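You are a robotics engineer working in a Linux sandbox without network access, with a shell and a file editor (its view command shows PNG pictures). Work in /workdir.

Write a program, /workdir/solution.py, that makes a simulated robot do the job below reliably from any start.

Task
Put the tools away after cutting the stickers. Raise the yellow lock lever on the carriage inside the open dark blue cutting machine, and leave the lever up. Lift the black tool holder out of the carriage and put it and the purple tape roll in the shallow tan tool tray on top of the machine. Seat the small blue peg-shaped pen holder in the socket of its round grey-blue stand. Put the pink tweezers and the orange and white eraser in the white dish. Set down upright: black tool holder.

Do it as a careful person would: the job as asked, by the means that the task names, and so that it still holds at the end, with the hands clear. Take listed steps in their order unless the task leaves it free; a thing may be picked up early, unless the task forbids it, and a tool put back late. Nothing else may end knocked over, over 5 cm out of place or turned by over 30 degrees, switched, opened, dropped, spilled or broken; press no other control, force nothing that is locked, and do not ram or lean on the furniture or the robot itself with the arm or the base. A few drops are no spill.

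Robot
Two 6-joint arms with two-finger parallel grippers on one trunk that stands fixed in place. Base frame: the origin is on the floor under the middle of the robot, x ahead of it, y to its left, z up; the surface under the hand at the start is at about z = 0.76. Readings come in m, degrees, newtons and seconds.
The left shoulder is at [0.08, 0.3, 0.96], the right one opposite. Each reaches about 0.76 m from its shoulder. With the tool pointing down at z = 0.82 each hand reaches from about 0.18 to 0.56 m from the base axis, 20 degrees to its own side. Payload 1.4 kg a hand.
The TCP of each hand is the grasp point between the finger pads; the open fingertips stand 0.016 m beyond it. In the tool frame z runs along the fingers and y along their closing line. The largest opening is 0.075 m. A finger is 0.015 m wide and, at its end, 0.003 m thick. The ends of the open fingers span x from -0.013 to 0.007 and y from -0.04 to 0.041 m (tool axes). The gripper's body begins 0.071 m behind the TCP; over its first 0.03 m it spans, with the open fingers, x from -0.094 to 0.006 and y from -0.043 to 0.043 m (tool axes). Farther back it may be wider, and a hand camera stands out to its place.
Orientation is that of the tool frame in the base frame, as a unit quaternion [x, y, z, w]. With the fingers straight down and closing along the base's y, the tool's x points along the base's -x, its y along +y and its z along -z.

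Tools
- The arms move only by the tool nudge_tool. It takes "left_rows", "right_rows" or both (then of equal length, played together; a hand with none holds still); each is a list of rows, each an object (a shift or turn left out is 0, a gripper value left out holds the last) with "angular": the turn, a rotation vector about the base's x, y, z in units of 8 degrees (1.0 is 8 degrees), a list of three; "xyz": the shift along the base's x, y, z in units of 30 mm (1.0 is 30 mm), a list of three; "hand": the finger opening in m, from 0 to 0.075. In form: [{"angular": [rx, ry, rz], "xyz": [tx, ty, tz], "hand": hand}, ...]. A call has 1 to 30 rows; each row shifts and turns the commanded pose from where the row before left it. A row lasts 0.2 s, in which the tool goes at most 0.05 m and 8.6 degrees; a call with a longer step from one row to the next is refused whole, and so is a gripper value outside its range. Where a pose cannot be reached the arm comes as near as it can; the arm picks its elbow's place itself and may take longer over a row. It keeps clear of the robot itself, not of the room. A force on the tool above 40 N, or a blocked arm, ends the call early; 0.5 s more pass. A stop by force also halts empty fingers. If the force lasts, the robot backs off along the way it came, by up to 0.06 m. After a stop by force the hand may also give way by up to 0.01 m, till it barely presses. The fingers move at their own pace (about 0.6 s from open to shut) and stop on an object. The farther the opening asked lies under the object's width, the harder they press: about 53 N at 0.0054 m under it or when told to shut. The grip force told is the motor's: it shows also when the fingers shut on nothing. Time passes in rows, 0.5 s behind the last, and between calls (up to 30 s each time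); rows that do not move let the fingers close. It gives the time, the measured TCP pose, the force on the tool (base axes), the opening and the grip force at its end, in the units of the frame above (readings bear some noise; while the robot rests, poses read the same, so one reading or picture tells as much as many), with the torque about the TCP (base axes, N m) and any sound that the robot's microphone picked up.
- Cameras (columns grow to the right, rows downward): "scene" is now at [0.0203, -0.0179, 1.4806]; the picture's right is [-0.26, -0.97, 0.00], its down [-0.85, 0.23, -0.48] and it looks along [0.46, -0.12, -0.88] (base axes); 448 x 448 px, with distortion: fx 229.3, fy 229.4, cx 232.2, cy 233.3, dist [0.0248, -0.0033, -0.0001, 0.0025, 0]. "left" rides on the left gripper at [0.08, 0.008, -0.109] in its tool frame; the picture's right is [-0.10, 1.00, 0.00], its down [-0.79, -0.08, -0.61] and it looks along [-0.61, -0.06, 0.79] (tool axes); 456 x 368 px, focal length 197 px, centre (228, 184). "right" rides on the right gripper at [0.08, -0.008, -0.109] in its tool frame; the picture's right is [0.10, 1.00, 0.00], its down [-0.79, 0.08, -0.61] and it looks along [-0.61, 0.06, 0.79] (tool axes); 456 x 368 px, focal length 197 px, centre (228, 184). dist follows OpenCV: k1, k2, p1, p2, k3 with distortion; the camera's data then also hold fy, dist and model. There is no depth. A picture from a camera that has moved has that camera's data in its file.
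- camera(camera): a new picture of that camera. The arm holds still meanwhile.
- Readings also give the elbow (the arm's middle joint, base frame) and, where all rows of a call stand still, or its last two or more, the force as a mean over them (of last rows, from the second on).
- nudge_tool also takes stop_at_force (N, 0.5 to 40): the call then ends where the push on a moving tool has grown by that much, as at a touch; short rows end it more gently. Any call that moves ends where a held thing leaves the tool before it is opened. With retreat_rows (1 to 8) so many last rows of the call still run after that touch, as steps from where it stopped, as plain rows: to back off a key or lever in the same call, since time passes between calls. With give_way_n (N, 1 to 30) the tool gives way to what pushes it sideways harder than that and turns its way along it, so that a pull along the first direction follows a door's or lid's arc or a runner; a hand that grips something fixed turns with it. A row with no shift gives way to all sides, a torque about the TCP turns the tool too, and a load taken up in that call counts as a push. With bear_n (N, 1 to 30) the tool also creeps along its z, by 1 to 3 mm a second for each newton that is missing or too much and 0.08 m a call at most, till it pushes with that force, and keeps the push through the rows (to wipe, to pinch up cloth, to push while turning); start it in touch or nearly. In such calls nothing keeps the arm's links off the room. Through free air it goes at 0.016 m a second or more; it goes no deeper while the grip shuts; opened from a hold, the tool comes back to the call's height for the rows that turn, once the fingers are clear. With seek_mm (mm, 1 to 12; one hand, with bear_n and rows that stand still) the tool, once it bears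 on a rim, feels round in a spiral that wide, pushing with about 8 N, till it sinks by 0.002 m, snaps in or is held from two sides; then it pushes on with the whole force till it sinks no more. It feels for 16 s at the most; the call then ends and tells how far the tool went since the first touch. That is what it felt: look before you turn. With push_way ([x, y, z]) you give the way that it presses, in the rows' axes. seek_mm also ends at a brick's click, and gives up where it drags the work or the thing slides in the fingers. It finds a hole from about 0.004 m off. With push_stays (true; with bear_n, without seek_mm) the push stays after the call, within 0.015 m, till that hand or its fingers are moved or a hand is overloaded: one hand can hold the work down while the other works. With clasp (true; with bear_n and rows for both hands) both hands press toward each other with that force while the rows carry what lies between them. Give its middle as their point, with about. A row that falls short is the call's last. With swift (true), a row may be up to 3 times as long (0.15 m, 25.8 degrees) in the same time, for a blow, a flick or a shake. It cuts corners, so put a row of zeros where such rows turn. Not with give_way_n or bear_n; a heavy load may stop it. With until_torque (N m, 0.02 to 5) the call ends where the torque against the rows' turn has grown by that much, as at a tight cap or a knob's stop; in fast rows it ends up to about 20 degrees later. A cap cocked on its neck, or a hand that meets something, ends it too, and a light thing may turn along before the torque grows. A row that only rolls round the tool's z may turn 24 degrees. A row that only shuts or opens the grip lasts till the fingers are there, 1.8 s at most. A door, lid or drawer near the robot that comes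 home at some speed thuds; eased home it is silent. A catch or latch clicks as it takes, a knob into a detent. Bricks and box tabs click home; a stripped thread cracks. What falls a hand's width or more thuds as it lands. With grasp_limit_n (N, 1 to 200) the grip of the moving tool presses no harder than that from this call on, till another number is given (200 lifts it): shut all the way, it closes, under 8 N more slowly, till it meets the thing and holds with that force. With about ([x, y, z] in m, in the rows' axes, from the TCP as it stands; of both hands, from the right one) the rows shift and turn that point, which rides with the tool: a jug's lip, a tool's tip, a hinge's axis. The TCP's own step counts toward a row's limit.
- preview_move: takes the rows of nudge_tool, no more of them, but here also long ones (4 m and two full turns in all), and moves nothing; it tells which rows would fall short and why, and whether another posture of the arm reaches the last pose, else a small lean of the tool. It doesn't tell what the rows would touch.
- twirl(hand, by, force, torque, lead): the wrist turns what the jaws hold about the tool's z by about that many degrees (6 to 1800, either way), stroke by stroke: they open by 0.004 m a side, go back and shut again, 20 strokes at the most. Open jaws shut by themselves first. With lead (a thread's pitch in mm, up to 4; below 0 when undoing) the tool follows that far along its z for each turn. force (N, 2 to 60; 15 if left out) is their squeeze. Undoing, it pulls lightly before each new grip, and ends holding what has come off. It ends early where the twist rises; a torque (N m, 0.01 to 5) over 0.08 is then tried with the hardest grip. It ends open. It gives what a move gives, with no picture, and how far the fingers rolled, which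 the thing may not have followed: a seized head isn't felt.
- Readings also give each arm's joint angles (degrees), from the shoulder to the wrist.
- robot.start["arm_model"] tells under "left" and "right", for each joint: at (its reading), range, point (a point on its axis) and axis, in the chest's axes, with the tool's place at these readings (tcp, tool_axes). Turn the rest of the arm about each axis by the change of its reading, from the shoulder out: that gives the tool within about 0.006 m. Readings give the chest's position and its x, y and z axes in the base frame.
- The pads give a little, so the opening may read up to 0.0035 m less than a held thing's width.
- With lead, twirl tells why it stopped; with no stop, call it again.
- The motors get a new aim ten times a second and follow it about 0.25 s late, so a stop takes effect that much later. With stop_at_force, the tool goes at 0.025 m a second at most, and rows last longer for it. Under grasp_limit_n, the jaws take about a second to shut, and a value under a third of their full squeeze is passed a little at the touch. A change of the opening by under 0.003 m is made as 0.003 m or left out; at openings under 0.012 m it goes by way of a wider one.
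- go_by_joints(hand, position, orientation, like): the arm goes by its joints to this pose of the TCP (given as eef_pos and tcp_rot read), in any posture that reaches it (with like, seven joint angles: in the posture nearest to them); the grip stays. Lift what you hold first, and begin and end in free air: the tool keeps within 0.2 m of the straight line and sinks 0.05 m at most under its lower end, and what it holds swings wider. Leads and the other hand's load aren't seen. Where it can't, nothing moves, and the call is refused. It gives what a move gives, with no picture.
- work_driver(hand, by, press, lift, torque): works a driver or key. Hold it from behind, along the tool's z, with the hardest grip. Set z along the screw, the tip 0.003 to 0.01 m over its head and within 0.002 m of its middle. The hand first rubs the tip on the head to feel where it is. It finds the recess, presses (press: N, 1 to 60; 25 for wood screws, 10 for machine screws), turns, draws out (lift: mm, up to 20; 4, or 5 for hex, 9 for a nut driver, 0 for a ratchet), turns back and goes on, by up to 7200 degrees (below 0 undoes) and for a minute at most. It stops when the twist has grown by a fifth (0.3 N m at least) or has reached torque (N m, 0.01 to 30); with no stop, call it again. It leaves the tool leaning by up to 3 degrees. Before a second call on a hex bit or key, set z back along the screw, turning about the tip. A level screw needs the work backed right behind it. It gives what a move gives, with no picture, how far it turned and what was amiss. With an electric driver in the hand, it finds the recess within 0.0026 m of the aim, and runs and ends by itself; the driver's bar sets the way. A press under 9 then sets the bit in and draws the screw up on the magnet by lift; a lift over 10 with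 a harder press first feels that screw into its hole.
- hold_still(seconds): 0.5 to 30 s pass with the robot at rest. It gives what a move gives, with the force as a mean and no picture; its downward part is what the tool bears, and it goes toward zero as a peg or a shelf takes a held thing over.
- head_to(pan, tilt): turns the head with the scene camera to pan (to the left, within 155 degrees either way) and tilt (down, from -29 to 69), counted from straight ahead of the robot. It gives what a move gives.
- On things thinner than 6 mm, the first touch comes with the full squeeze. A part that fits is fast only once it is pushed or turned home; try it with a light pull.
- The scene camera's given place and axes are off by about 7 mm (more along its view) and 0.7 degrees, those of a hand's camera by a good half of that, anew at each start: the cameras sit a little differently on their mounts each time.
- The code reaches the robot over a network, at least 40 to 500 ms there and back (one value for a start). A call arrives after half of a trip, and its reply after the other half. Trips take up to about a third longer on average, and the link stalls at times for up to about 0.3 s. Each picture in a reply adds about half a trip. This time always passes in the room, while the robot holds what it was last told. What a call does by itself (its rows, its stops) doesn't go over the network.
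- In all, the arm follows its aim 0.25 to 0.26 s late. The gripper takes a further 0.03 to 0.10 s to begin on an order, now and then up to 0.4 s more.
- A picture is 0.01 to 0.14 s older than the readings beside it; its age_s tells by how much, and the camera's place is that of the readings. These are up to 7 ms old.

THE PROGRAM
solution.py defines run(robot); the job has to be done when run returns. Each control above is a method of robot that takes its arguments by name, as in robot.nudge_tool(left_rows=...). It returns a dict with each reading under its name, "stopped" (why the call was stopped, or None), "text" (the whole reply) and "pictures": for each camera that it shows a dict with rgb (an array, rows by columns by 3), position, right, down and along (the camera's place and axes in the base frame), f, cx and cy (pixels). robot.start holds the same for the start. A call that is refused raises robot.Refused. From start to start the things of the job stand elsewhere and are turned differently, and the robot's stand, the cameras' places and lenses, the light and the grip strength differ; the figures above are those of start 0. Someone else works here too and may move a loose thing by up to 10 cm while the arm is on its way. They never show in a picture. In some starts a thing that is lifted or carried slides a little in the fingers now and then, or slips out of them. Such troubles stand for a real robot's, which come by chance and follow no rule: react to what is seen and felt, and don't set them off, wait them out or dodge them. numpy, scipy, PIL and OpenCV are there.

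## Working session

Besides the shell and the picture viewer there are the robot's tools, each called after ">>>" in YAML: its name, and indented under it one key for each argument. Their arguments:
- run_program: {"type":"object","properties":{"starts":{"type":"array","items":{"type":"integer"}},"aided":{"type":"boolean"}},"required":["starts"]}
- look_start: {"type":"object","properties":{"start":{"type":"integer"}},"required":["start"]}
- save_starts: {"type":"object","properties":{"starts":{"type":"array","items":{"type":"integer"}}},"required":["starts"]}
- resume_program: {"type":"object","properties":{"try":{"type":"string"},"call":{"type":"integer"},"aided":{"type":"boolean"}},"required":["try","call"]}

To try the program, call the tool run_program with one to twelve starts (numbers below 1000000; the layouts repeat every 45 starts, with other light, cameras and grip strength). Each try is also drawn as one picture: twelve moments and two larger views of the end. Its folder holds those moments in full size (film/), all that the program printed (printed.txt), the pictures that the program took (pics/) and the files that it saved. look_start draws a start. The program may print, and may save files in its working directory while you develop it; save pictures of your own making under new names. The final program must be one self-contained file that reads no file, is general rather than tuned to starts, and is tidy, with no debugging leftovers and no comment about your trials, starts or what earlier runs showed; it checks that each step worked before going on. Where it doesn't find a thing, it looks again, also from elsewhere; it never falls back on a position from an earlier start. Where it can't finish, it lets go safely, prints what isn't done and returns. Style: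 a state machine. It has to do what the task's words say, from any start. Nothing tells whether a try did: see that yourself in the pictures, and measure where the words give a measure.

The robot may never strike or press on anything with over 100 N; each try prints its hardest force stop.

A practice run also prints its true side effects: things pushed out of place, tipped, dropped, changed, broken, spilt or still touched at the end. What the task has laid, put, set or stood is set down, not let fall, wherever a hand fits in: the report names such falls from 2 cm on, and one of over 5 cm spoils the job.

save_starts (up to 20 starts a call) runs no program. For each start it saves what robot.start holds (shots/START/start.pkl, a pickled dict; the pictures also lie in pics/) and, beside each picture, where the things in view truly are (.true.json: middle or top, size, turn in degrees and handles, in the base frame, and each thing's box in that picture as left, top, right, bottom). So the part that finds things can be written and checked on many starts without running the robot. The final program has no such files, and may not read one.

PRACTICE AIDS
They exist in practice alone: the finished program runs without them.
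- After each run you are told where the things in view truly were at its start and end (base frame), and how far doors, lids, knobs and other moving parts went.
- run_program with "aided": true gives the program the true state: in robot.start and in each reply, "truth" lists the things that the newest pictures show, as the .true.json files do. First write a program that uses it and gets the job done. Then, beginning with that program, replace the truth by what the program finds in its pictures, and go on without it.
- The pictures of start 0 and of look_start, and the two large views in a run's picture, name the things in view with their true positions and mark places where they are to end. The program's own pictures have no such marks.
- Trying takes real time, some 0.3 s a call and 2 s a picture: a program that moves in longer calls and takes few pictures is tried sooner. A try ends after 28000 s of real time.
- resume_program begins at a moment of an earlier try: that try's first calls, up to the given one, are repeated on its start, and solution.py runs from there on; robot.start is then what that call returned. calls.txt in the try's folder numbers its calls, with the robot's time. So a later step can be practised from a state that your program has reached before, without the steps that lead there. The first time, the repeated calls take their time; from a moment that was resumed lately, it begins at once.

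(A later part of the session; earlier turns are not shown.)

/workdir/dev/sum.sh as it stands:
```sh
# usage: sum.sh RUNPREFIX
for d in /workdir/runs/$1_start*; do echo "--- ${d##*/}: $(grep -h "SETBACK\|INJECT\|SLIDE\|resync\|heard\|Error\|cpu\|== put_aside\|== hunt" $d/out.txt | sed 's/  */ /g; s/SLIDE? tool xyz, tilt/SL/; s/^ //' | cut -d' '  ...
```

```bash
cd /workdir && cat src/p3_*.py src/p5_*.py
```

```text
# ---------------------------------------------------------------- the machine and the hand
# All places are in the machine's frame: x into the machine from the axis of the
# carriage's sleeve, y to the left from its middle, z up from the floor.

TABLE = 0.76
TABLE_EDGE = -0.38
COVER_TOP = 0.7955
TRAY_FLOOR = 0.886
SLEEVE = np.array([0.0, 0.010, 0.804])
LEVER_PIVOT = np.array([0.013, -0.0045, 0.0])
LEVER_OPEN = 75
WRIST = np.array([-0.044, 0.0, -0.165])

MACHINE = Edges([
    (-65.6, 225, 795.7, -65.6, -225, 795.7, 0.87, -0.08, 0.19, 0),        # cover, hinge side
    (-202.7, 208, 795, -202.7, -208, 795, 0.79, 0.19, -0.34, 1),          # cover, orange strip
    (-195, 229.1, 795.5, -78, 229.1, 795.5, 0.3, -0.14, 0.21, 0),         # cover, ends
    (-78, -228.8, 795.5, -195, -228.8, 795.5, 0.3, -0.14, 0.21, 0),
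    (-181, 173.2, 795.8, -79, 173.2, 795.8, 0.53, 0, -0.03, 1),           # cover, white lines
    (-181, -172.7, 795.8, -79, -172.7, 795.8, 0.53, 0, -0.03, 1),
    (-42.7, 215, 792, -42.7, -215, 792, -0.94, 0.03, -0.04, 0),           # bed
    (28.4, 150, 805.2, 28.4, -150, 805.2, 1.09, -0.02, 0.02, 1),          # feed rod
    (13.3, 210, 876, 13.3, -210, 876, -0.55, 0.04, -0.13, 0),             # housing, lip
    (22.8, 210, 893.2, 22.8, -20, 893.2, -0.79, 0.04, -0.09, 0),          # housing, top
    (14.1, 230.8, 806, 14.1, 230.8, 872, -0.43, -0.09, 0.14, 0),          # side panels
    (14.1, -229.9, 872, 14.1, -229.9, 806, -0.62, -0.09, 0.17, 0),
    (22, 231.6, 894, 112, 231.6, 894, -0.32, -0.09, 0.18, 0),
    (107.5, 192, 887, 107.5, 8, 887, 0.65, 0.12, -0.17, 0),               # tray, back
    (-29, 182, 801.7, -29, 222, 801.7, 0.6, -0.02, 0.02, 0),              # mat guides
    (-29, -222, 801.7, -29, -182, 801.7, 0.6, -0.02, 0.02, 0),
    (23.3, -45, 905.2, 23.3, -215, 905.2, -0.82, 0.04, -0.07, 0),         # control panel
], blocks=[
    (-13, -12, 800, 13, 24, 853), (17, -16, 818, 36, 35, 866), (17, -228, 879, 34, 228, 891),
    (-29, 233, 760, 120, 266, 891), (-29, -266, 760, 120, -233, 891), (-54, 233, 760, 0, 266, 834),
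    (-54, -266, 760, 0, -233, 834), (27, -222, 897, 116, -32, 904), (-201, -228, 772, -67, 228, 794.5),
    (-130, -228, 790, -128, 228, 800.5),                                  # hides edges seen too flat
])

MACHINE_PARTS = [cuboid((-203, -60), (-229, 229), (785, 796)),
                 np.r_[cuboid((-65, 140), (-266, 266), (760, 840)), cuboid((-40, 140), (-266, 266), [895])],
                 cuboid((22, 125), (-225, -28), (895, 927))]


def finger_edges(opening):
    """The outline of both fingers in the tool frame, as the hand's camera sees it."""
    rows = []
    for start, end, contrast in (((-42.4, 1.7, -25.4), (-10.9, -0.2, 9.6), -1),
                                 ((7.2, 18.1, -40.8), (6.6, 4.5, -5.9), 1),
                                 ((6.8, 4.5, 0.6), (6.9, 1.6, 14.4), 1)):
        start, end = np.array([start, end]) + [0, opening / MM / 2, 0]
        rows.append((*start, *end, contrast, 0, 0, 0))
        rows.append((*end * [1, -1, 1], *start * [1, -1, 1], contrast, 0, 0, 0))
    return Edges(rows)


def hand_parts(opening):
    """The gripper's body and its two fingers as convex parts in the tool frame."""
    sections = (((-10, 7), (0, 2), [16]), ((-22, 7), (0, 5), [-4]),
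                ((-52, 7), (0, 20), [-42]), ((-70, 7), (0, 24), [-70]))
    finger = np.concatenate([cuboid(*section) for section in sections]) + [0, opening / 2, 0]
    return [cuboid((-94, 8), (-47, 47), (-85, -62)), finger, finger * [1, -1, 1]]


def top_view(picture, camera, height, xs, ys):
    """The picture laid on a level plane: its layers, and where they are valid."""
    pixels = picture.pixels(np.stack([*np.meshgrid(xs, ys, indexing="ij"),
                                      np.full((len(xs), len(ys)), height)], -1), camera)
    return sample(cv2.GaussianBlur(picture.layers, (0, 0), 0.7), pixels), picture.shows(pixels, 0)


def tints(layers):
    """Light, and the red and blue tints relative to it."""
    light = layers[..., 0]
    return light, layers[..., 1] / (light + 10), layers[..., 2] / (light + 10)


def find_machine(picture):
    """The robot's base in the machine's frame, found by the blue cover; None if it isn't seen."""
    grid = np.arange(-1.1, 1.1, 0.01)
    candidates = []
    for heading in range(-90, 91, 3):
        base = frame(yawed(-heading))
        layers, valid = top_view(picture, base @ picture.pose, COVER_TOP, grid, grid)
        light, red, blue = tints(layers)
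        cover = (valid & (blue > 0.1) & (red < 0.02) & (light > 25)).astype(np.float32)
        merit = cv2.blur(cover, (45, 13)) * 2.5 - cv2.blur(cover, (51, 19)) * 2.5 * 0.9
        row, column = np.unravel_index(merit.argmax(), merit.shape)
        candidates.append((merit.max(), heading, moved(base, [-0.134 - grid[row], -grid[column], 0])))
    middle = np.array([-0.08, 0.0, 0.82])
    for _, _, base in sorted(candidates, reverse=True)[:4]:
        match = search(MACHINE, picture, base @ picture.pose, doubt_of((1, 1, 2.5), 12), middle)
        if match.score > 0.5 and match.count > 60:
            base = match.camera @ inverse(picture.pose)
            level = yawed(heading_of(base))
            return frame(level, (middle - level @ apply(inverse(base), middle)) * [1, 1, 0])
    return None


# ---------------------------------------------------------------- the loose things

class Colour:
    """A range of hue (degrees from red toward blue), of saturation and of light.

    A faint colour is one that the machine has too, so it only counts beside the machine.
    """

    def __init__(self, hue=(-180, 180), saturation=(0, 9), light=(15, 999), faint=False):
        self.ranges, self.faint = np.array([hue, saturation, light], float), faint

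    def mask(self, picture):
        light, red, blue = tints(cv2.GaussianBlur(picture.layers, (0, 0), 0.8))
        values = np.dstack([np.arctan2(blue, red) / DEG, np.hypot(red, blue), light])
        mask = ((values >= self.ranges[:, 0]) & (values <= self.ranges[:, 1])).all(2) & ~picture.blind
        return mask & ~picture.covered(MACHINE_PARTS, picture.pose, 1) if self.faint else mask


class Kind:
    """How a thing looks and can rest. Its frame has z up and the origin under its middle.

    Its parts have one of the colours; its trim, if any, is a second colour with parts of its own.
    The contrasts are those of the parts, and maybe of the trim, to what lies behind. A rest is a
    tilt about y (degrees), the origin's height (mm) and whether the heading shows. Least is the
    fit that a sighting needs where the thing isn't known to be.
    """

    def __init__(self, name, colours, parts, contrasts, trim=None, rests=((0, 0, False),), least=0.65):
        self.name, self.colours, self.contrasts, self.trim = name, colours, contrasts, trim
        self.rests, self.least = rests, least
        self.coloured = np.concatenate(parts)
        self.parts = parts + (trim[1] if trim else [])
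        self.points = np.concatenate(self.parts)
        self.middle = (self.points.min(0) + self.points.max(0)) / 2

    def match(self, pose, picture, camera, doubt):
        """The pose refined until the thing's outline lies on the picture's, and the share of it found."""
        middle = apply(pose, self.middle)
        outline = Outline([apply(pose, part) for part in self.parts[:len(self.contrasts)]], self.contrasts)
        match = search(outline, picture, camera, doubt, middle)
        return camera @ inverse(match.camera) @ pose, match.score * (match.count >= 14)


class DullKind(Kind):
    """A dark grey thing. Its edges are too weak to follow, so it is matched by its area."""

    def match(self, pose, picture, camera, doubt):
        light, red, blue = tints(cv2.GaussianBlur(picture.layers, (0, 0), 0.8))
        dull = np.clip(1.5 - np.hypot(red, blue) / 0.14, 0, 1)
        own = light[picture.covered(self.parts, inverse(pose) @ camera)]
        if pose[2, 3] > COVER_TOP + 0.03:
            dull *= np.clip((130 - light) / 40, 0, 1)
        elif len(own):
            dull *= np.clip(4 * (light + 5) / (np.median(own) + 5) - 1.6, 0, 1)

        def fit(trial):
            body, halo = (picture.covered(self.parts, inverse(trial) @ camera, margin) & ~picture.blind
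                          for margin in (0, 3))
            shown = picture.shows(picture.pixels(apply(trial, self.points), camera)).mean()
            return dull[body].mean() - dull[halo & ~body].mean() if body.sum() > 20 and shown > 0.6 else 0

        axes = np.sqrt(doubt)[2:5]
        if picture.grazes(apply(pose, self.middle)):
            along = unit((pose - camera)[:3, 3] * [1, 1, 0])
            axes[:, 3:] += np.outer(axes[:, 3:] @ along, 0.4 * UP - along)
        for size in (1, 1, 0.5, 0.5, 0.25, 0.12):
            steps = np.array(list(product((0, -size, size), repeat=3))) @ axes
            pose = max(twisted(pose, steps[:27 if axes[0, 2] > DEG else 9], apply(pose, self.middle)), key=fit)
        return pose, 0.3 + fit(pose)


PEG_TOP = [lathe((13.5, 29.5), (13.5, 32)), lathe((8.7, 32), (8.7, 48.7), (7.6, 50))]
PEG_BARREL = [lathe((8.5, 29.5), (8.5, 13.5), (6, 9), (4.5, 0))]
PEG_RESTS = ((0, 0, False), (73, 4.3, True), (105, 21.5, True))

HOLDER = DullKind("black tool holder", [Colour(saturation=(0, 0.1), light=(5, most)) for most in (42, 60, 85)],
                  PEG_TOP + [lathe((8, 29.5), (8, 6.5), (5.2, 0))], [], None, PEG_RESTS)
PEN = Kind("pen holder",
           [Colour((85, 112), (0.3, 9)), Colour((65, 104), (0.13, 9), faint=True),
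            Colour((60, 125), (0.1, 9), faint=True)],
           PEG_TOP, [(0, 0, 0.35)] * 2, (Colour(saturation=(0, 0.11), light=(30, 999)), PEG_BARREL),
           PEG_RESTS, 0.55)
TAPE = Kind("tape roll", [Colour((55, 90), (0.12, 0.5), (30, 999))], [lathe((23.2, 0), (23.2, 15))], [(0, 0, 0.25)])
STAND = Kind("stand", [Colour((138, 180), (0.08, 0.35), (22, 999))],
             [lathe((30, 0), (30, 3), (14, 10)), lathe((13.5, 10), (13.5, 30))], [(0, -0.15, 0.15)] * 2)
DISH = Kind("dish", [Colour(saturation=(0, 0.08), light=(least, 999)) for least in (85, 120, 160)],
            [lathe((60.6, 38), (59.6, 41))], [(0.6, 0, 0)],
            (Colour(saturation=(0, 0.2), light=(25, 999)), [lathe((30, 0), (50, 18), (60.6, 38))]))
TWEEZERS = Kind("tweezers", [Colour((3, 42), (0.16, 9), (30, 999))],
                [np.r_[cuboid([-63], (-4.3, 4.3), (0, 2)), cuboid([20], (-5.1, 5.1), (0, 5))],
                 np.r_[cuboid([20], (-3.5, 3.5), (0, 5)), cuboid([51], (-1.5, 1.5), (0, 6))]],
                [(0, 0.25, 0.22)] * 2,
                (Colour(saturation=(0, 0.15), light=(50, 999)), [cuboid((53, 63), (0, 4), (0, 6))]),
                ((0, 0, True),), 0.5)
ERASER = Kind("eraser", [Colour((-62, -20), (0.48, 9), (28, 999)), Colour((-48, -20), (0.36, 9), (75, 999))],
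              [cuboid((-29, 8), (-11.1, 11.1), (0, 12))], [(0, 0.23, -0.16), (0.3, -0.05, 0)],
              (Colour(saturation=(0, 0.15), light=(60, 999)), [cuboid((-31, 31), (-10.3, 10.3), (0.8, 11.2))]),
              ((0, 0, True),), 0.5)

# Level surfaces from the highest down: height, then the ranges of x and y.
SURFACES = ((TRAY_FLOOR, (0.035, 0.112), (-0.01, 0.21)), (0.894, (0.013, 0.14), (-0.265, 0.265)),
            (COVER_TOP, (-0.203, -0.06), (-0.229, 0.229)), (0.792, (-0.06, 0.14), (-0.23, 0.23)),
            (TABLE, (TABLE_EDGE - 0.03, 0.15), (-0.65, 0.65)))


class Sighting:
    """A thing's pose in the machine's frame, the height that it rests on, and how well it fitted.

    An exact sighting is one whose outline has been found in a close picture.
    """

    def __init__(self, kind, pose, floor, score, exact=False):
        self.kind, self.pose, self.floor, self.score, self.exact = kind, pose, floor, score, exact
        self.middle = apply(pose, kind.middle)
        self.upright = pose[2, 2] > 0.9
        self.in_sleeve = floor == SLEEVE[2]

    def refined(self, picture):
        """This sighting made exact by the picture; None if too little of the outline shows."""
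        if np.linalg.norm(self.middle - picture.pose[:3, 3]) > 0.38:
            return None
        kind = self.kind
        resting = moved(self.pose, (self.floor - apply(self.pose, kind.points)[:, 2].min()) * UP)
        has_heading = kind.rests[0][2] or not self.upright
        doubt = doubt_of((0, 0, 3 * has_heading), (6, 6, 1 if picture.sure else 5))
        pose, share = kind.match(resting, picture, picture.pose, doubt)
        return Sighting(kind, pose, self.floor, share, True) if share > 0.7 else None

    def differs(self, other, tolerance):
        turned = np.linalg.norm(twist_between(other.pose, self.pose)[:3])
        return apart(self.middle, other.middle) > tolerance or turned > 12 * DEG


def centroid(mask):
    return np.argwhere(mask).mean(0)[::-1]


def fit_blob(kind, picture, blob, trim, window, surfaces):
    """The resting pose in which the thing covers the blob best."""
    corner = np.array([window[1].start, window[0].start])
    seen, open_view = centroid(blob) + corner, ~picture.blind[window]

    def attempt(rest, heading):
        rotation = yawed(heading) @ turn([0, rest[0] * DEG, 0])
        middle = rotation @ kind.coloured.mean(0) + UP * rest[1] * MM
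        for floor, xs, ys in surfaces:
            x, y, height = picture.hits(seen, floor + middle[2])
            if xs[0] < x < xs[1] and ys[0] < y < ys[1]:
                break
        else:
            return Sighting(kind, frame(), TABLE, 0.0), heading
        pose = frame(rotation, [x - middle[0], y - middle[1], floor + rest[1] * MM])
        for _ in range(3):
            camera = inverse(pose) @ picture.pose
            drawn = picture.covered([kind.coloured], camera, window=window) & open_view
            if drawn.any():
                shift = picture.hits(seen, height) - picture.hits(centroid(drawn) + corner, height)
                pose = moved(pose, np.clip(shift, -0.03, 0.03))
        score = (drawn & blob).sum() / (drawn | blob).sum()
        if kind.trim:
            expected = picture.covered(kind.trim[1], camera, window=window) & open_view & ~drawn
            score *= 1 - 0.4 * (expected & ~trim).sum() / (expected.sum() + 0.2 * blob.sum())
        score *= 0.5 + 0.5 * picture.shows(picture.pixels(kind.points, camera), 0).mean()
        return Sighting(kind, pose, floor, score), heading

    def best(rest, headings):
        return max((attempt(rest, heading) for heading in headings), key=lambda result: result[0].score)

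    rough = []
    for rest in kind.rests:
        sighting, heading = best(rest, range(0, 360 if rest[2] else 1, 12))
        if rest[2] and sighting.score > 0.25:
            rough += [best(rest, heading + end + np.arange(-9, 9.1, 1.5))[0] for end in (0, 180)]
        else:
            rough.append(sighting)
    sighting = max(rough, key=lambda one: one.score + 0.05 * one.upright)
    exact = max(filter(None, (one.refined(picture) for one in rough if one.score > max(0.35, 0.6 * sighting.score))),
                key=lambda one: one.score, default=None)
    if exact:
        exact.score = (exact.score + sighting.score) / 2
    return exact or sighting


def sightings(kind, picture, surfaces=SURFACES):
    """All places where the picture seems to show the thing, the best first."""
    trim = (kind.trim[0] if kind.trim else Colour()).mask(picture)
    size = np.linalg.norm(np.ptp(kind.coloured, axis=0))
    found = []
    for colour in kind.colours:
        if any(sighting.score > 0.75 for sighting in found):
            break
        mask = cv2.morphologyEx(colour.mask(picture).astype(np.uint8), cv2.MORPH_CLOSE, np.ones((3, 3)))
        for contour in cv2.findContours(mask, cv2.RETR_LIST, cv2.CHAIN_APPROX_SIMPLE)[0]:
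            middle, radius = cv2.minEnclosingCircle(contour)
            depth = apply(inverse(picture.pose), picture.hits(np.array(middle), TABLE + 0.02))[2]
            share = 2 * (radius + 0.5) * min(depth, 1.2) / picture.focal[0] / size
            if radius < 1.2 or not 0.25 < share < 8 or cv2.contourArea(contour, True) > 0:
                continue
            (x, y), reach = np.round(middle).astype(int), int(3 * radius + 6)
            window = np.s_[max(y - reach, 0):y + reach, max(x - reach, 0):x + reach]
            blob = cv2.fillConvexPoly(np.zeros_like(mask), cv2.convexHull(contour), 1)[window] > 0
            blob &= ~picture.blind[window]
            if (mask[window] & blob).sum() > 0.4 * blob.sum():
                found.append(fit_blob(kind, picture, blob, trim[window], window, surfaces))
    distinct = []
    for sighting in sorted(found, key=lambda sighting: -sighting.score):
        if sighting.score > 0.3 and all(np.linalg.norm(sighting.middle - s.middle) > 0.03 for s in distinct):
            distinct.append(sighting)
    return distinct


def level(height):
    """One endless level surface."""
    return ((height, (-9, 9), (-9, 9)),)


LEVER_COLOUR = Colour((-85, -52), (0.25, 9), (25, 999))
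LEVER_PARTS = [cuboid((-13.7, -2), (-6.9, -2.1), (840, 848.7)), cuboid((-14.5, 0), (-8.3, -0.7), (835.7, 840.7))]
CARRIAGE = Outline([cuboid((17, 22), (-14, 33), (817.5, 865.5))], [(0.7, 0, 0)])


def lever_angle(picture, shift):
    """How far the lock lever stands open (degrees), given the carriage's shift along y; None if unseen."""
    parts = LEVER_PARTS + [cuboid((0, 13), (-8.3, -0.7), (835.7, 840.7))]
    camera = moved(picture.pose, [0, -shift, 0])
    near = picture.covered([cuboid((-16, 18), (-36, 2), (832, 852))], camera, 2)
    yellow = LEVER_COLOUR.mask(picture) & near
    fits = []
    for angle in range(0, LEVER_OPEN + 1, 5):
        swing = twisted(frame(), np.r_[UP * angle * DEG, 0, 0, 0], LEVER_PIVOT)
        drawn = picture.covered([apply(swing, part) for part in parts], camera) & ~picture.blind
        fits.append(((drawn & yellow).sum() / max((drawn | yellow).sum(), 1), angle))
    return max(fits)[1] if max(fits)[0] > 0.3 else None


def lever_stroke(first, last):
    """The fingertip's way round the pivot between two angles (degrees), at the height of the lever's tab."""
    angles = np.linspace(first, last, 9)
    radii = np.interp(angles, (-22, 0, 20), (25.3, 23.3, 22.8)) * MM
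    return LEVER_PIVOT + 0.8447 * UP - yawed(angles)[:, :, 0] * radii[:, None]


def in_tray(place):
    return (abs(place[:2] - [0.074, 0.1]) < [0.025, 0.095]).all()


def stands_in_tray(picture, place):
    """Whether the holder shows about there in the tray, and upright rather than toppled."""
    rotations = np.eye(3), *yawed(np.arange(0, 360, 45)) @ turn([0, 73 * DEG, 0])
    upright, *toppled = (HOLDER.match(frame(rotation, [*place[:2], TRAY_FLOOR]), picture, picture.pose,
                                      doubt_of(0, 4))[1] for rotation in rotations)
    trace("  holder fit %.2f %.2f" % (upright, max(toppled)))  # dev
    return upright > max(0.65, *toppled)


def seen_in_dish(kind, picture, dish):
    """Whether the thing's colour, even if paled by the white round it, shows inside the dish's rim."""
    inside = picture.covered([apply(dish.pose, lathe((55, 40)))], picture.pose)
    hue, saturation, light = kind.colours[0].ranges
    colour = Colour(hue + [-8, 8], saturation * [0.55, 1], light).mask(picture)
    resting = moved(dish.pose, 0.015 * UP)
    area = np.mean([picture.covered([apply(resting @ frame(yawed(heading)), kind.coloured)], picture.pose).sum()
                    for heading in (0, 45, 90, 135)])
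    return (colour & inside).sum() > (0.07 if kind is TWEEZERS else 0.2) * area
```

>>> run_program:
  starts: [38,40,41,42,44,23]
  aided: true

```text
start 38: the program ran to its end; ended at 378 s after 206 calls; force stops 0; side effects: none; picture: runs/028_start38/film.png
truly, at the start (base frame, m): washi tape middle [0.308, 0.314, 0.767], turned 18.0 degrees; plotter tool tray top [0.703, 0.1, 0.886], turned -90.0 degrees; holder lock lever middle [0.628, -0.004, 0.84], turned to 0.0 degrees (shut 0.0, open 75.0); contour holder middle [0.629, 0.01, 0.829], turned -90.0 degrees; pen holder middle [0.361, 0.175, 0.785], turned -107.0 degrees; holder stand top [0.39, 0.1, 0.764], turned -90.0 degrees; craft tweezers middle [0.306, -0.187, 0.761], turned -15.0 degrees; sorting dish middle [0.485, -0.379, 0.781], turned -67.0 degrees; eraser middle [0.343, -0.46, 0.766], turned 140.0 degrees; tweezer leg middle [0.299, -0.185, 0.765], turned to -0.0 degrees (shut 0.0, open 3.0); holder stand middle [0.39, 0.1, 0.775], turned -90.0 degrees; notebook cover middle [0.662, -0.458, 0.772], turned to -0.0 degrees (shut 0.0, open 180.0); plotter front cover middle [0.496, 0.0, 0.783], turned to 119.6 degrees (shut 0.0, open 120.0); flowered notebook middle [0.662, -0.458, 0.765], turned -104.0 degrees; data lead middle [0.685, 0.469, 0.763]; plotter control panel middle [0.703, -0.126, 0.911], turned to 12.0 degrees (shut 12.0, open 62.0)
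truly, at the end (base frame, m): washi tape middle [0.695, 0.07, 0.893], turned 57.0 degrees; plotter tool tray top [0.703, 0.1, 0.886], turned -90.0 degrees; holder lock lever middle [0.638, -0.018, 0.84], turned to 74.8 degrees (shut 0.0, open 75.0); contour holder middle [0.702, 0.169, 0.911], turned -99.0 degrees; pen holder middle [0.392, 0.099, 0.789], turned -107.0 degrees; holder stand top [0.391, 0.099, 0.764], turned -89.0 degrees; craft tweezers middle [0.493, -0.345, 0.794], turned 47.0 degrees; sorting dish middle [0.485, -0.379, 0.781], turned -67.0 degrees; eraser middle [0.49, -0.388, 0.776], turned -152.0 degrees; tweezer leg middle [0.487, -0.352, 0.795], turned to -0.0 degrees (shut 0.0, open 3.0)
truly, parts that move: holder lock lever turns from 0 (shut) to 75 (open) degrees: 0 at the start, 0 to 75 on the way, 74.8 at the end; tweezer leg turns from 0 (shut) to 3 (open) degrees: -0 at the start, -0 to -0 on the way, -0 at the end; notebook cover turns from 0 (shut) to 180 (open) degrees: -0 at the start, -0 to -0 on the way, -0 at the end; plotter front cover turns from 0 (shut) to 120 (open) degrees: 119.6 at the start, 119.6 to 119.6 on the way, 119.6 at the end; plotter control panel turns from 12 (shut) to 62 (open) degrees: 12 at the start, 12 to 12 on the way, 12 at the end; plotter carriage slides from -52 (shut) to 252 (open) mm: 90 at the start, 90 to 90.5 on the way, 90.4 at the end; power key slides from 0 (shut) to 2 (open) mm: -0 at the start, -0 to -0 on the way, -0 at the end; home key slides from 0 (shut) to 2 (open) mm: -0 at the start, -0 to -0 on the way, -0 at the end

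start 40: the program ran to its end; ended at 384 s after 201 calls; force stops 0; side effects: none; picture: runs/028_start40/film.png
truly, at the start (base frame, m): washi tape middle [0.424, 0.271, 0.767], turned -61.0 degrees; plotter tool tray top [0.703, 0.05, 0.886], turned -90.0 degrees; holder lock lever middle [0.628, -0.054, 0.84], turned to 0.0 degrees (shut 0.0, open 75.0); contour holder middle [0.629, -0.04, 0.829], turned -90.0 degrees; pen holder middle [0.336, 0.125, 0.785], turned 93.0 degrees; holder stand top [0.39, 0.05, 0.764], turned -90.0 degrees; craft tweezers middle [0.365, -0.309, 0.761], turned -92.0 degrees; sorting dish middle [0.427, -0.515, 0.781], turned 127.0 degrees; eraser middle [0.284, -0.336, 0.766], turned 87.0 degrees; tweezer leg middle [0.366, -0.302, 0.765], turned to -0.0 degrees (shut 0.0, open 3.0); holder stand middle [0.39, 0.05, 0.775], turned -90.0 degrees; plotter front cover middle [0.496, -0.05, 0.783], turned to 119.6 degrees (shut 0.0, open 120.0); data lead connector middle [0.607, 0.514, 0.764], turned 117.0 degrees; plotter control panel middle [0.703, -0.176, 0.911], turned to 12.0 degrees (shut 12.0, open 62.0); data lead middle [0.685, 0.419, 0.763]; notebook cover middle [0.662, -0.508, 0.772], turned to -0.0 degrees (shut 0.0, open 180.0)
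truly, at the end (base frame, m): washi tape middle [0.702, 0.015, 0.893], turned -42.0 degrees; plotter tool tray top [0.703, 0.05, 0.886], turned -90.0 degrees; holder lock lever middle [0.638, -0.068, 0.84], turned to 75.0 degrees (shut 0.0, open 75.0); contour holder middle [0.7, 0.119, 0.911], turned -80.0 degrees; pen holder middle [0.391, 0.049, 0.789], turned 102.0 degrees; holder stand top [0.39, 0.049, 0.764], turned -90.0 degrees; craft tweezers middle [0.436, -0.489, 0.795], turned -148.0 degrees; sorting dish middle [0.427, -0.515, 0.781], turned 127.0 degrees; eraser middle [0.433, -0.524, 0.777], turned 32.0 degrees; tweezer leg middle [0.444, -0.489, 0.797], turned to -0.0 degrees (shut 0.0, open 3.0)
truly, parts that move: holder lock lever turns from 0 (shut) to 75 (open) degrees: 0 at the start, 0 to 75 on the way, 75 at the end; tweezer leg turns from 0 (shut) to 3 (open) degrees: -0 at the start, -0 to -0 on the way, -0 at the end; plotter front cover turns from 0 (shut) to 120 (open) degrees: 119.6 at the start, 119.6 to 119.6 on the way, 119.6 at the end; plotter control panel turns from 12 (shut) to 62 (open) degrees: 12 at the start, 12 to 12 on the way, 12 at the end; notebook cover turns from 0 (shut) to 180 (open) degrees: -0 at the start, -0 to -0 on the way, -0 at the end; plotter carriage slides from -52 (shut) to 252 (open) mm: 90 at the start, 90 to 90.4 on the way, 90.1 at the end; power key slides from 0 (shut) to 2 (open) mm: -0 at the start, -0 to -0 on the way, -0 at the end; home key slides from 0 (shut) to 2 (open) mm: -0 at the start, -0 to -0 on the way, -0 at the end

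start 41: the program ran to its end; ended at 418 s after 195 calls; force stops 0; side effects: none; picture: runs/028_start41/film.png
truly, at the start (base frame, m): washi tape middle [0.513, 0.392, 0.767], turned -64.0 degrees; plotter tool tray top [0.753, 0.1, 0.886], turned -90.0 degrees; holder lock lever middle [0.678, -0.004, 0.84], turned to 0.0 degrees (shut 0.0, open 75.0); contour holder middle [0.679, 0.01, 0.829], turned -90.0 degrees; pen holder middle [0.37, 0.276, 0.785], turned 83.0 degrees; holder stand top [0.44, 0.1, 0.764], turned -90.0 degrees; craft tweezers middle [0.414, -0.051, 0.761], turned -17.0 degrees; sorting dish middle [0.514, -0.404, 0.781], turned -90.0 degrees; eraser middle [0.395, -0.312, 0.766], turned -56.0 degrees; tweezer leg middle [0.406, -0.049, 0.765], turned to -0.0 degrees (shut 0.0, open 3.0); plotter front cover middle [0.546, 0.0, 0.783], turned to 119.6 degrees (shut 0.0, open 120.0); data lead connector middle [0.657, 0.564, 0.764], turned 117.0 degrees; notebook cover middle [0.712, -0.458, 0.772], turned to -0.0 degrees (shut 0.0, open 180.0); feed key middle [0.721, -0.098, 0.91], slid to -0.0 (shut 0.0, open 0.002); plotter control panel middle [0.753, -0.126, 0.911], turned to 12.0 degrees (shut 12.0, open 62.0); holder stand middle [0.44, 0.1, 0.775], turned -90.0 degrees
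truly, at the end (base frame, m): washi tape middle [0.748, 0.071, 0.893], turned -54.0 degrees; plotter tool tray top [0.753, 0.1, 0.886], turned -90.0 degrees; holder lock lever middle [0.688, -0.02, 0.84], turned to 75.0 degrees (shut 0.0, open 75.0); contour holder middle [0.753, 0.17, 0.911], turned -99.0 degrees; pen holder middle [0.442, 0.099, 0.789], turned 82.0 degrees; holder stand top [0.442, 0.099, 0.764], turned -90.0 degrees; craft tweezers middle [0.509, -0.436, 0.794], turned 49.0 degrees; sorting dish middle [0.514, -0.404, 0.781], turned -90.0 degrees; eraser middle [0.508, -0.395, 0.777], turned 27.0 degrees; tweezer leg middle [0.504, -0.44, 0.8], turned to -0.0 degrees (shut 0.0, open 3.0)
truly, parts that move: holder lock lever turns from 0 (shut) to 75 (open) degrees: 0 at the start, 0 to 75 on the way, 75 at the end; tweezer leg turns from 0 (shut) to 3 (open) degrees: -0 at the start, -0 to 0.2 on the way, -0 at the end; plotter front cover turns from 0 (shut) to 120 (open) degrees: 119.6 at the start, 119.6 to 119.6 on the way, 119.6 at the end; notebook cover turns from 0 (shut) to 180 (open) degrees: -0 at the start, -0 to -0 on the way, -0 at the end; feed key slides from 0 (shut) to 2 (open) mm: -0 at the start, -0 to -0 on the way, -0 at the end; plotter control panel turns from 12 (shut) to 62 (open) degrees: 12 at the start, 12 to 12 on the way, 12 at the end; plotter carriage slides from -52 (shut) to 252 (open) mm: 90 at the start, 90 to 92.3 on the way, 92.3 at the end; home key slides from 0 (shut) to 2 (open) mm: -0 at the start, -0 to -0 on the way, -0 at the end

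start 42: the program ran to its end; ended at 384 s after 202 calls; force stops 0; side effects: none; picture: runs/028_start42/film.png
truly, at the start (base frame, m): washi tape middle [0.456, 0.449, 0.767], turned -86.0 degrees; plotter tool tray top [0.703, 0.15, 0.886], turned -90.0 degrees; holder lock lever middle [0.628, 0.046, 0.84], turned to 0.0 degrees (shut 0.0, open 75.0); contour holder middle [0.629, 0.06, 0.829], turned -90.0 degrees; pen holder middle [0.327, 0.165, 0.785], turned 124.0 degrees; holder stand top [0.39, 0.15, 0.764], turned -90.0 degrees; craft tweezers middle [0.337, -0.141, 0.761], turned -112.0 degrees; sorting dish middle [0.493, -0.308, 0.781], turned 103.0 degrees; eraser middle [0.309, -0.308, 0.766], turned 147.0 degrees; tweezer leg middle [0.34, -0.134, 0.765], turned to -0.0 degrees (shut 0.0, open 3.0); notebook cover middle [0.662, -0.408, 0.772], turned to -0.0 degrees (shut 0.0, open 180.0); flowered notebook middle [0.662, -0.408, 0.765], turned -104.0 degrees; data lead connector middle [0.607, 0.614, 0.764], turned 117.0 degrees; start key middle [0.671, -0.09, 0.91], slid to -0.0 (shut 0.0, open 0.002); feed key middle [0.671, -0.048, 0.91], slid to -0.0 (shut 0.0, open 0.002); plotter front cover middle [0.496, 0.05, 0.783], turned to 119.6 degrees (shut 0.0, open 120.0)
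truly, at the end (base frame, m): washi tape middle [0.699, 0.122, 0.893], turned -86.0 degrees; plotter tool tray top [0.703, 0.15, 0.886], turned -90.0 degrees; holder lock lever middle [0.638, 0.032, 0.84], turned to 75.0 degrees (shut 0.0, open 75.0); contour holder middle [0.702, 0.219, 0.911], turned -98.0 degrees; pen holder middle [0.393, 0.15, 0.789], turned 134.0 degrees; holder stand top [0.393, 0.151, 0.764], turned -89.0 degrees; craft tweezers middle [0.463, -0.309, 0.793], turned -151.0 degrees; sorting dish middle [0.493, -0.308, 0.781], turned 104.0 degrees; eraser middle [0.5, -0.319, 0.778], turned -139.0 degrees; tweezer leg middle [0.471, -0.305, 0.795], turned to -0.0 degrees (shut 0.0, open 3.0)
truly, parts that move: holder lock lever turns from 0 (shut) to 75 (open) degrees: 0 at the start, 0 to 75 on the way, 75 at the end; tweezer leg turns from 0 (shut) to 3 (open) degrees: -0 at the start, -0 to -0 on the way, -0 at the end; notebook cover turns from 0 (shut) to 180 (open) degrees: -0 at the start, -0 to -0 on the way, -0 at the end; start key slides from 0 (shut) to 2 (open) mm: -0 at the start, -0 to -0 on the way, -0 at the end; feed key slides from 0 (shut) to 2 (open) mm: -0 at the start, -0 to -0 on the way, -0 at the end; plotter front cover turns from 0 (shut) to 120 (open) degrees: 119.6 at the start, 119.6 to 119.6 on the way, 119.6 at the end; plotter control panel turns from 12 (shut) to 62 (open) degrees: 12 at the start, 12 to 12 on the way, 12 at the end; home key slides from 0 (shut) to 2 (open) mm: -0 at the start, -0 to -0 on the way, -0 at the end

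start 44: the program ran to its end; ended at 470 s after 218 calls; force stops 0; side effects: none; picture: runs/028_start44/film.png
truly, at the start (base frame, m): washi tape middle [0.339, 0.294, 0.767], turned -125.0 degrees; plotter tool tray top [0.703, 0.15, 0.886], turned -90.0 degrees; holder lock lever middle [0.628, 0.046, 0.84], turned to 0.0 degrees (shut 0.0, open 75.0); contour holder middle [0.629, 0.06, 0.829], turned -90.0 degrees; pen holder middle [0.39, 0.379, 0.785], turned -170.0 degrees; holder stand top [0.39, 0.15, 0.764], turned -90.0 degrees; craft tweezers middle [0.294, -0.074, 0.761], turned -51.0 degrees; sorting dish middle [0.455, -0.311, 0.781], turned 22.0 degrees; eraser middle [0.319, -0.39, 0.766], turned -165.0 degrees; holder stand middle [0.39, 0.15, 0.775], turned -90.0 degrees; tweezer leg middle [0.289, -0.068, 0.765], turned to -0.0 degrees (shut 0.0, open 3.0); plotter front cover middle [0.496, 0.05, 0.783], turned to 119.6 degrees (shut 0.0, open 120.0); notebook cover middle [0.662, -0.408, 0.772], turned to -0.0 degrees (shut 0.0, open 180.0); flowered notebook middle [0.662, -0.408, 0.765], turned -104.0 degrees; home key middle [0.671, -0.132, 0.91], slid to -0.0 (shut 0.0, open 0.002); start key middle [0.671, -0.09, 0.91], slid to -0.0 (shut 0.0, open 0.002)
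truly, at the end (base frame, m): washi tape middle [0.701, 0.118, 0.893], turned -96.0 degrees; plotter tool tray top [0.703, 0.15, 0.886], turned -90.0 degrees; holder lock lever middle [0.638, 0.033, 0.84], turned to 75.0 degrees (shut 0.0, open 75.0); contour holder middle [0.699, 0.219, 0.911], turned -98.0 degrees; pen holder middle [0.391, 0.148, 0.789], turned -160.0 degrees; holder stand top [0.392, 0.148, 0.764], turned -90.0 degrees; craft tweezers middle [0.449, -0.338, 0.795], turned 33.0 degrees; sorting dish middle [0.455, -0.311, 0.781], turned 22.0 degrees; eraser middle [0.449, -0.301, 0.778], turned -141.0 degrees; tweezer leg middle [0.442, -0.339, 0.8], turned to -0.0 degrees (shut 0.0, open 3.0)
truly, parts that move: holder lock lever turns from 0 (shut) to 75 (open) degrees: 0 at the start, 0 to 75 on the way, 75 at the end; tweezer leg turns from 0 (shut) to 3 (open) degrees: -0 at the start, -0 to 0.5 on the way, -0 at the end; plotter front cover turns from 0 (shut) to 120 (open) degrees: 119.6 at the start, 119.6 to 119.6 on the way, 119.6 at the end; notebook cover turns from 0 (shut) to 180 (open) degrees: -0 at the start, -0 to -0 on the way, -0 at the end; home key slides from 0 (shut) to 2 (open) mm: -0 at the start, -0 to -0 on the way, -0 at the end; start key slides from 0 (shut) to 2 (open) mm: -0 at the start, -0 to -0 on the way, -0 at the end; feed key slides from 0 (shut) to 2 (open) mm: -0 at the start, -0 to -0 on the way, -0 at the end; plotter control panel turns from 12 (shut) to 62 (open) degrees: 12 at the start, 12 to 12 on the way, 12 at the end
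Setback: someone has moved the tweezers

start 23: the program ran to its end; ended at 507 s after 211 calls; force stops 0; side effects: none; picture: runs/028_start23/film.png
truly, at the start (base frame, m): washi tape middle [0.495, 0.249, 0.767], turned -162.0 degrees; plotter tool tray top [0.703, 0.05, 0.886], turned -90.0 degrees; holder lock lever middle [0.628, -0.054, 0.84], turned to 0.0 degrees (shut 0.0, open 75.0); contour holder middle [0.629, -0.04, 0.829], turned -90.0 degrees; pen holder middle [0.299, 0.172, 0.772], turned -68.0 degrees; holder stand top [0.39, 0.05, 0.764], turned -90.0 degrees; craft tweezers middle [0.34, -0.079, 0.761], turned -73.0 degrees; sorting dish middle [0.449, -0.406, 0.781], turned 179.0 degrees; eraser middle [0.335, -0.357, 0.766], turned 52.0 degrees; tweezer leg middle [0.337, -0.072, 0.765], turned to -0.0 degrees (shut 0.0, open 3.0); holder stand middle [0.39, 0.05, 0.775], turned -90.0 degrees; plotter front cover middle [0.496, -0.05, 0.783], turned to 119.6 degrees (shut 0.0, open 120.0); feed key middle [0.671, -0.148, 0.91], slid to -0.0 (shut 0.0, open 0.002); data lead connector middle [0.607, 0.514, 0.764], turned 117.0 degrees; plotter control panel middle [0.703, -0.176, 0.911], turned to 12.0 degrees (shut 12.0, open 62.0); data lead middle [0.685, 0.419, 0.763]
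truly, at the end (base frame, m): washi tape middle [0.702, 0.023, 0.893], turned -171.0 degrees; plotter tool tray top [0.703, 0.05, 0.886], turned -90.0 degrees; holder lock lever middle [0.638, -0.068, 0.84], turned to 75.0 degrees (shut 0.0, open 75.0); contour holder middle [0.701, 0.12, 0.911], turned -90.0 degrees; pen holder middle [0.391, 0.05, 0.789], turned -37.0 degrees; holder stand top [0.391, 0.05, 0.764], turned -88.0 degrees; craft tweezers middle [0.464, -0.378, 0.793], turned 34.0 degrees; sorting dish middle [0.449, -0.406, 0.781], turned 179.0 degrees; eraser middle [0.456, -0.416, 0.777], turned 35.0 degrees; tweezer leg middle [0.457, -0.383, 0.795], turned to -0.0 degrees (shut 0.0, open 3.0)
truly, parts that move: holder lock lever turns from 0 (shut) to 75 (open) degrees: 0 at the start, 0 to 75 on the way, 75 at the end; tweezer leg turns from 0 (shut) to 3 (open) degrees: -0 at the start, -0 to 0.6 on the way, -0 at the end; plotter front cover turns from 0 (shut) to 120 (open) degrees: 119.6 at the start, 119.6 to 119.6 on the way, 119.6 at the end; feed key slides from 0 (shut) to 2 (open) mm: -0 at the start, -0 to -0 on the way, -0 at the end; plotter control panel turns from 12 (shut) to 62 (open) degrees: 12 at the start, 12 to 12 on the way, 12 at the end; notebook cover turns from 0 (shut) to 180 (open) degrees: -0 at the start, -0 to -0 on the way, -0 at the end; plotter carriage slides from -52 (shut) to 252 (open) mm: 90 at the start, 90 to 90.6 on the way, 90.5 at the end; home key slides from 0 (shut) to 2 (open) mm: -0 at the start, -0 to -0 on the way, -0 at the end
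Setback: someone has moved the eraser
```

```bash
cd /workdir && bash dev/sum.sh 028; grep -n "pen holder" runs/028_start38/out.txt | head -20; grep -n "pen holder" runs/027_start38/out.txt | head -12
```

```text
--- 028_start23: 25 heard : click;175 SETBACK someone has moved the eraser;211 cpu 30;
--- 028_start38: 31 heard : click;206 cpu 23;
--- 028_start40: 30 heard : click;201 cpu 24;
--- 028_start41: 29 heard : click;195 cpu 26;
--- 028_start42: 25 heard : click;189 SL [ 6.5 -1.3 -3.8 -0.4] w 21.4;202 cpu 24;
--- 028_start44: 32 heard : click;150 SETBACK someone has moved the tweezers;218 cpu 27;
8: 10   25   saw pen holder 0.75 [-269  176  785] hd 0  
60: 69  124   saw pen holder 0.82 [-269  176  785] hd 0  err [-0.8  0.5]
94:105  194   saw pen holder 0.86 [-268  175  785] hd 0  err [-0.2 -0.3]
96:105  194 == approach pen holder
99:108  206   saw pen holder 0.88* [-268  175  785] hd -0  err [ 0.4 -0.1]
103:110  208   saw pen holder 1.00* [-268  175  785] hd -0  err [0.1 0.1]
104:110  208 == grasp pen holder
106:113  212   saw pen holder 1.00* [-268  175  785] hd -0  err [-0.   0.3]
109:120  221 == carry pen holder
114:122  224 == seat pen holder
121:136  249 == check pen holder
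126:139  253 == survey pen holder
130:143  264 == choose pen holder
198:206  378 last pen holder [-237.   99.  789.] 0
8: 10   25   saw pen holder 0.75 [-269  176  785] hd 0  
60: 73  127   saw pen holder 0.79 [-268  175  785] hd 0  err [ 0.5 -0. ]
96:107  197   saw pen holder 0.84 [-268  174  785] hd 0  err [ 0.  -0.9]
98:107  197 == approach pen holder
101:110  208   saw pen holder 0.88* [-267  175  785] hd -0  err [0.6 0. ]
105:112  211   saw pen holder 0.80 [-343  147  772] hd 24 LYING err [-0.2  0.1]
109:114  215   saw pen holder 0.81* [-340  149  775] hd -159 LYING err [ 0.  -0.1]
110:114  215 SETBACK there is no way to take the pen holder
111:114  215 == recover pen holder
112:114  215 == survey pen holder
117:118  225   saw pen holder 0.83 [-340  150  772] hd 12 LYING err [-0.5  1.4]
118:118  225 == choose pen holder
```

```bash
cd /workdir && sed -n 96,112p runs/027_start38/out.txt; sed -n 105,120p runs/027_start38/calls.txt | cut -c1-200; echo "027_start38 114" > dev/replay.txt
```

```text
107  197   saw pen holder 0.84 [-268  174  785] hd 0  err [ 0.  -0.9]
107  197 == choose tape roll
107  197 == approach pen holder
109  208   travelled -30/22 [-319.9  204.1  930. ] [-0.4 -0.3  0.2  0.4 -0.3  0.8]
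110  208   look left True 0.98 79 [ 0.2 -0.1  0.1  0.5  1.  -0. ]
110  208   saw pen holder 0.88* [-267  175  785] hd -0  err [0.6 0. ]
110  208 plan left -20/23
111  211   travelled -20/23 [-271.6  176.5  873. ] [-0.2  0.  -0.3  1.7  1.   0.7]
112  211   look left True 1.00 80 [-0.  -0.   0.1  0.9  0.3  0.3]
112  211   saw pen holder 0.80 [-343  147  772] hd 24 LYING err [-0.2  0.1]
112  211 plan left 21/-20/r-10
113  215   travelled 21/-20/r-10 [-322.9  157.6  846.6] [-0.  -0.1 -0.2  0.4 -1.1 -0.1]
114  215   look left True 1.00 61 [ 0.  -0.2 -0.1  0.8 -0.2  0.4]
114  215   saw pen holder 0.81* [-340  149  775] hd -159 LYING err [ 0.  -0.1]
114  215 SETBACK there is no way to take the pen holder
114  215 == recover pen holder
114  215 == survey pen holder
105 195.8 s nudge_tool
106 196.9 s head_to
107 197.0 s camera
108 206.2 s nudge_tool
109 208.2 s nudge_tool
110 208.3 s camera
111 210.9 s nudge_tool
112 211.0 s camera
113 215.0 s nudge_tool
114 215.1 s camera
115 222.3 s nudge_tool
116 223.7 s nudge_tool
117 224.8 s head_to
118 224.9 s camera
119 232.9 s nudge_tool
120 237.2 s nudge_tool
```

>>> resume_program:
  try: "runs/027_start38"
  call: 114
  aided: true

```text
start 38: the program ran to its end; ended at 546 s after 154 calls; force stops 0; side effects: none; picture: runs/029_start38/film.png
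truly, at the start (base frame, m): washi tape middle [0.308, 0.314, 0.767], turned 18.0 degrees; plotter tool tray top [0.703, 0.1, 0.886], turned -90.0 degrees; holder lock lever middle [0.628, -0.004, 0.84], turned to 0.0 degrees (shut 0.0, open 75.0); contour holder middle [0.629, 0.01, 0.829], turned -90.0 degrees; pen holder middle [0.361, 0.175, 0.785], turned -107.0 degrees; holder stand top [0.39, 0.1, 0.764], turned -90.0 degrees; craft tweezers middle [0.306, -0.187, 0.761], turned -15.0 degrees; sorting dish middle [0.485, -0.379, 0.781], turned -67.0 degrees; eraser middle [0.343, -0.46, 0.766], turned 140.0 degrees; tweezer leg middle [0.299, -0.185, 0.765], turned to -0.0 degrees (shut 0.0, open 3.0); holder stand middle [0.39, 0.1, 0.775], turned -90.0 degrees; notebook cover middle [0.662, -0.458, 0.772], turned to -0.0 degrees (shut 0.0, open 180.0); plotter front cover middle [0.496, 0.0, 0.783], turned to 119.6 degrees (shut 0.0, open 120.0); flowered notebook middle [0.662, -0.458, 0.765], turned -104.0 degrees; data lead middle [0.685, 0.469, 0.763]; plotter control panel middle [0.703, -0.126, 0.911], turned to 12.0 degrees (shut 12.0, open 62.0)
truly, at the end (base frame, m): washi tape middle [0.703, 0.067, 0.893], turned 57.0 degrees; plotter tool tray top [0.703, 0.1, 0.886], turned -90.0 degrees; holder lock lever middle [0.638, -0.018, 0.84], turned to 75.0 degrees (shut 0.0, open 75.0); contour holder middle [0.699, 0.17, 0.911], turned -96.0 degrees; pen holder middle [0.391, 0.099, 0.789], turned -122.0 degrees; holder stand top [0.39, 0.098, 0.764], turned -89.0 degrees; craft tweezers middle [0.492, -0.346, 0.794], turned 45.0 degrees; sorting dish middle [0.485, -0.379, 0.781], turned -67.0 degrees; eraser middle [0.492, -0.388, 0.778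], turned -148.0 degrees; tweezer leg middle [0.487, -0.353, 0.795], turned to -0.0 degrees (shut 0.0, open 3.0)
truly, parts that move: holder lock lever turns from 0 (shut) to 75 (open) degrees: 0 at the start, 0 to 75 on the way, 75 at the end; tweezer leg turns from 0 (shut) to 3 (open) degrees: -0 at the start, -0 to -0 on the way, -0 at the end; notebook cover turns from 0 (shut) to 180 (open) degrees: -0 at the start, -0 to -0 on the way, -0 at the end; plotter front cover turns from 0 (shut) to 120 (open) degrees: 119.6 at the start, 119.6 to 119.6 on the way, 119.6 at the end; plotter control panel turns from 12 (shut) to 62 (open) degrees: 12 at the start, 12 to 12 on the way, 12 at the end; plotter carriage slides from -52 (shut) to 252 (open) mm: 90 at the start, 90 to 90.5 on the way, 90.1 at the end; power key slides from 0 (shut) to 2 (open) mm: -0 at the start, -0 to -0 on the way, -0 at the end
Setback: the fingers did not get the pen holder
```

```bash
cd /workdir && rm dev/replay.txt; sed -n '/^114/,/choose pen holder/p' runs/029_start38/out.txt | head -5; awk '$1>=112 && $1<=205' runs/029_start38/out.txt | grep -v "  look\|sink" | cut -c1-150
```

```text
114  215   look left True 1.00 61 [ 0.  -0.2 -0.1  0.8 -0.2  0.4]
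114  215   saw pen holder 0.81* [-340  149  775] hd -159 LYING err [ 0.  -0.1]
114  215 plan right 19/5/r10
118  253   travelled 60/34 [-400.   45. 1000.] [ 0.4 -0.2 -0.2 -1.9 -1.9  2.9]
119  253   look right True 0.98 134 [ 3.4 -2.6  0.  -6.7 14.5 10.1]
112  211   saw pen holder 0.80 [-343  147  772] hd 24 LYING err [-0.2  0.1]
112  211 plan left 21/-20/r-10
113  215   travelled 21/-20/r-10 [-322.9  157.6  846.6] [-0.  -0.1 -0.2  0.4 -1.1 -0.1]
114  215   saw pen holder 0.81* [-340  149  775] hd -159 LYING err [ 0.  -0.1]
114  215 plan right 19/5/r10
118  253   travelled 60/34 [-400.   45. 1000.] [ 0.4 -0.2 -0.2 -1.9 -1.9  2.9]
120  259   travelled 19/5/r10 [-341.4  138.2  842.7] [ 0.1  0.1  0.4 -0.6  0.   0.9]
121  259   saw pen holder 0.83* [-340  150  774] hd -161 LYING err [-0.3  0.6]
121  259 == grasp pen holder
124  263   saw pen holder 0.77* [-342  151  775] hd -160 LYING err [-2.4  1.9]
128  269   closing [ 0.1 -0.2  0.  -0.4  0.3  0.4]
129  272   closed 26.0 [ 0.  -0.3 -0.3  0.8  0.5 -0.2]
130  274 == carry pen holder
130  274 == put_aside pen holder
131  281   travelled 120/34 [-289.3  -61.2  826.2] [-0.2 -0.1 -0.   1.2 -0.6 -0.3]
132  281   load err [-3.4  2.7 -1.3] tilt est 76.3 true 76 w 26.0
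134  283   load err [-3.4  2.7 -2.4] tilt est 76.2 true 76 w 26.0
144  298 == survey pen holder
148  308   saw dish 0.94 [-145 -379  780] hd 0  err [-1.1  0.3]
148  308   saw stand 0.85 [-237  100  775] hd 0  err [1.7 0.1]
148  308   saw eraser 0.71 [-282 -462  766] hd 142  err [ 3.5 -2. ]
148  308   saw tweezers 0.79 [-324 -186  763] hd -17  err [-1.3  1.1]
148  308   saw pen holder 0.85 [-290  -67  772] hd 114 LYING err [-1.8 -1.6]
148  308 == choose pen holder
148  308 == approach pen holder
150  321   travelled -15/22 [-347.6  -45.1  930. ] [-0.2 -0.4  0.3  3.1 -1.5  0. ]
151  321   saw pen holder 0.90* [-287  -65  772] hd 120 LYING err [1.  0.1]
151  321 plan left -60/45
152  325   travelled -60/45 [-303.4  -38.4  842.5] [ 0.1  0.5  0.3  0.1  0.6 -2.3]
153  325   saw pen holder 1.00* [-285  -68  770] hd 122 LYING err [ 2.7 -3.4]
153  325 == grasp pen holder
156  329   saw pen holder 1.00* [-285  -71  770] hd 122 LYING err [ 2.7 -5.9]
159  333   closing [-0.2 -0.2  0.  -0.2 -0.3 -0.2]
160  335   closed 25.4 [-0.1 -0.   0.1 -1.   0.4 -0.6]
161  336 SETBACK the fingers did not get the pen holder
161  336 == recover pen holder
162  338 == survey pen holder
166  351   saw dish 0.94 [-145 -379  780] hd 0  err [-1.2  0.2]
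166  351   saw stand 0.86 [-238  100  775] hd 0  err [1.3 0. ]
166  351   saw eraser 0.76 [-282 -462  766] hd 140  err [ 3.8 -2.3]
166  351   saw tweezers 0.72 [-325 -186  763] hd -15  err [-1.6  1.1]
166  351   saw pen holder 0.87 [-288  -66  772] hd 126 LYING err [ 0.6 -0.9]
166  351 == choose pen holder
166  351 == approach pen holder
168  363   travelled 30/22 [-337.3 -100.9  930. ] [ 0.4 -0.6 -0.2  1.6 -0.2  3.4]
169  363   saw pen holder 1.00* [-288  -66  772] hd 121 LYING err [ 1.2 -1. ]
169  363 plan right 121/-26
170  368   travelled 121/-26 [-300.2  -45.4  845.9] [-0.2  0.1  0.1 -0.1 -0.9 -1.4]
171  368   saw pen holder 1.00* [-288  -65  772] hd 121 LYING err [0.7 0. ]
171  368 == grasp pen holder
174  371   saw pen holder 1.00* [-289  -65  772] hd 121 LYING err [0.3 0. ]
175  373   closing [-0.3  0.4 -0.3 -0.1 -0.5 -0.8]
176  375   closed 16.4 [-0.   0.2 -0.2  0.2 -0.6 -2.3]
177  377 == carry pen holder
178  384   SLIDE? tool xyz, tilt [ 1.7 -0.1 -2.3  3.7] w 16.4
179  385   travelled 30/50 [-250.    89.3  860.6] [-0.   0.4  0.2 -1.5  1.3 -0.2]
180  385   load err [ 2.8  1.4 -0.3] tilt est 0.4 true 3 w 16.4
180  385   saw stand 0.95* [-240  100  776] hd -0  err [-1.1  0.4]
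180  385 == seat pen holder
182  387   load err [ 1.5  2.1 -0.7] tilt est 0.5 true 3 w 16.4
182  387   saw stand 0.96* [-240  100  776] hd -0  err [-1.4  0.4]
200  416 == check pen holder
201  419   travelled 45/34 [-282.9   57.9  930. ] [ 0.  -0.1  0.   0.8  1.2 -1. ]
203  420   saw stand 0.84* [-238  100  775] hd -0  err [0.8 1.9]
203  420 doubtful []
203  420 == survey pen holder
```

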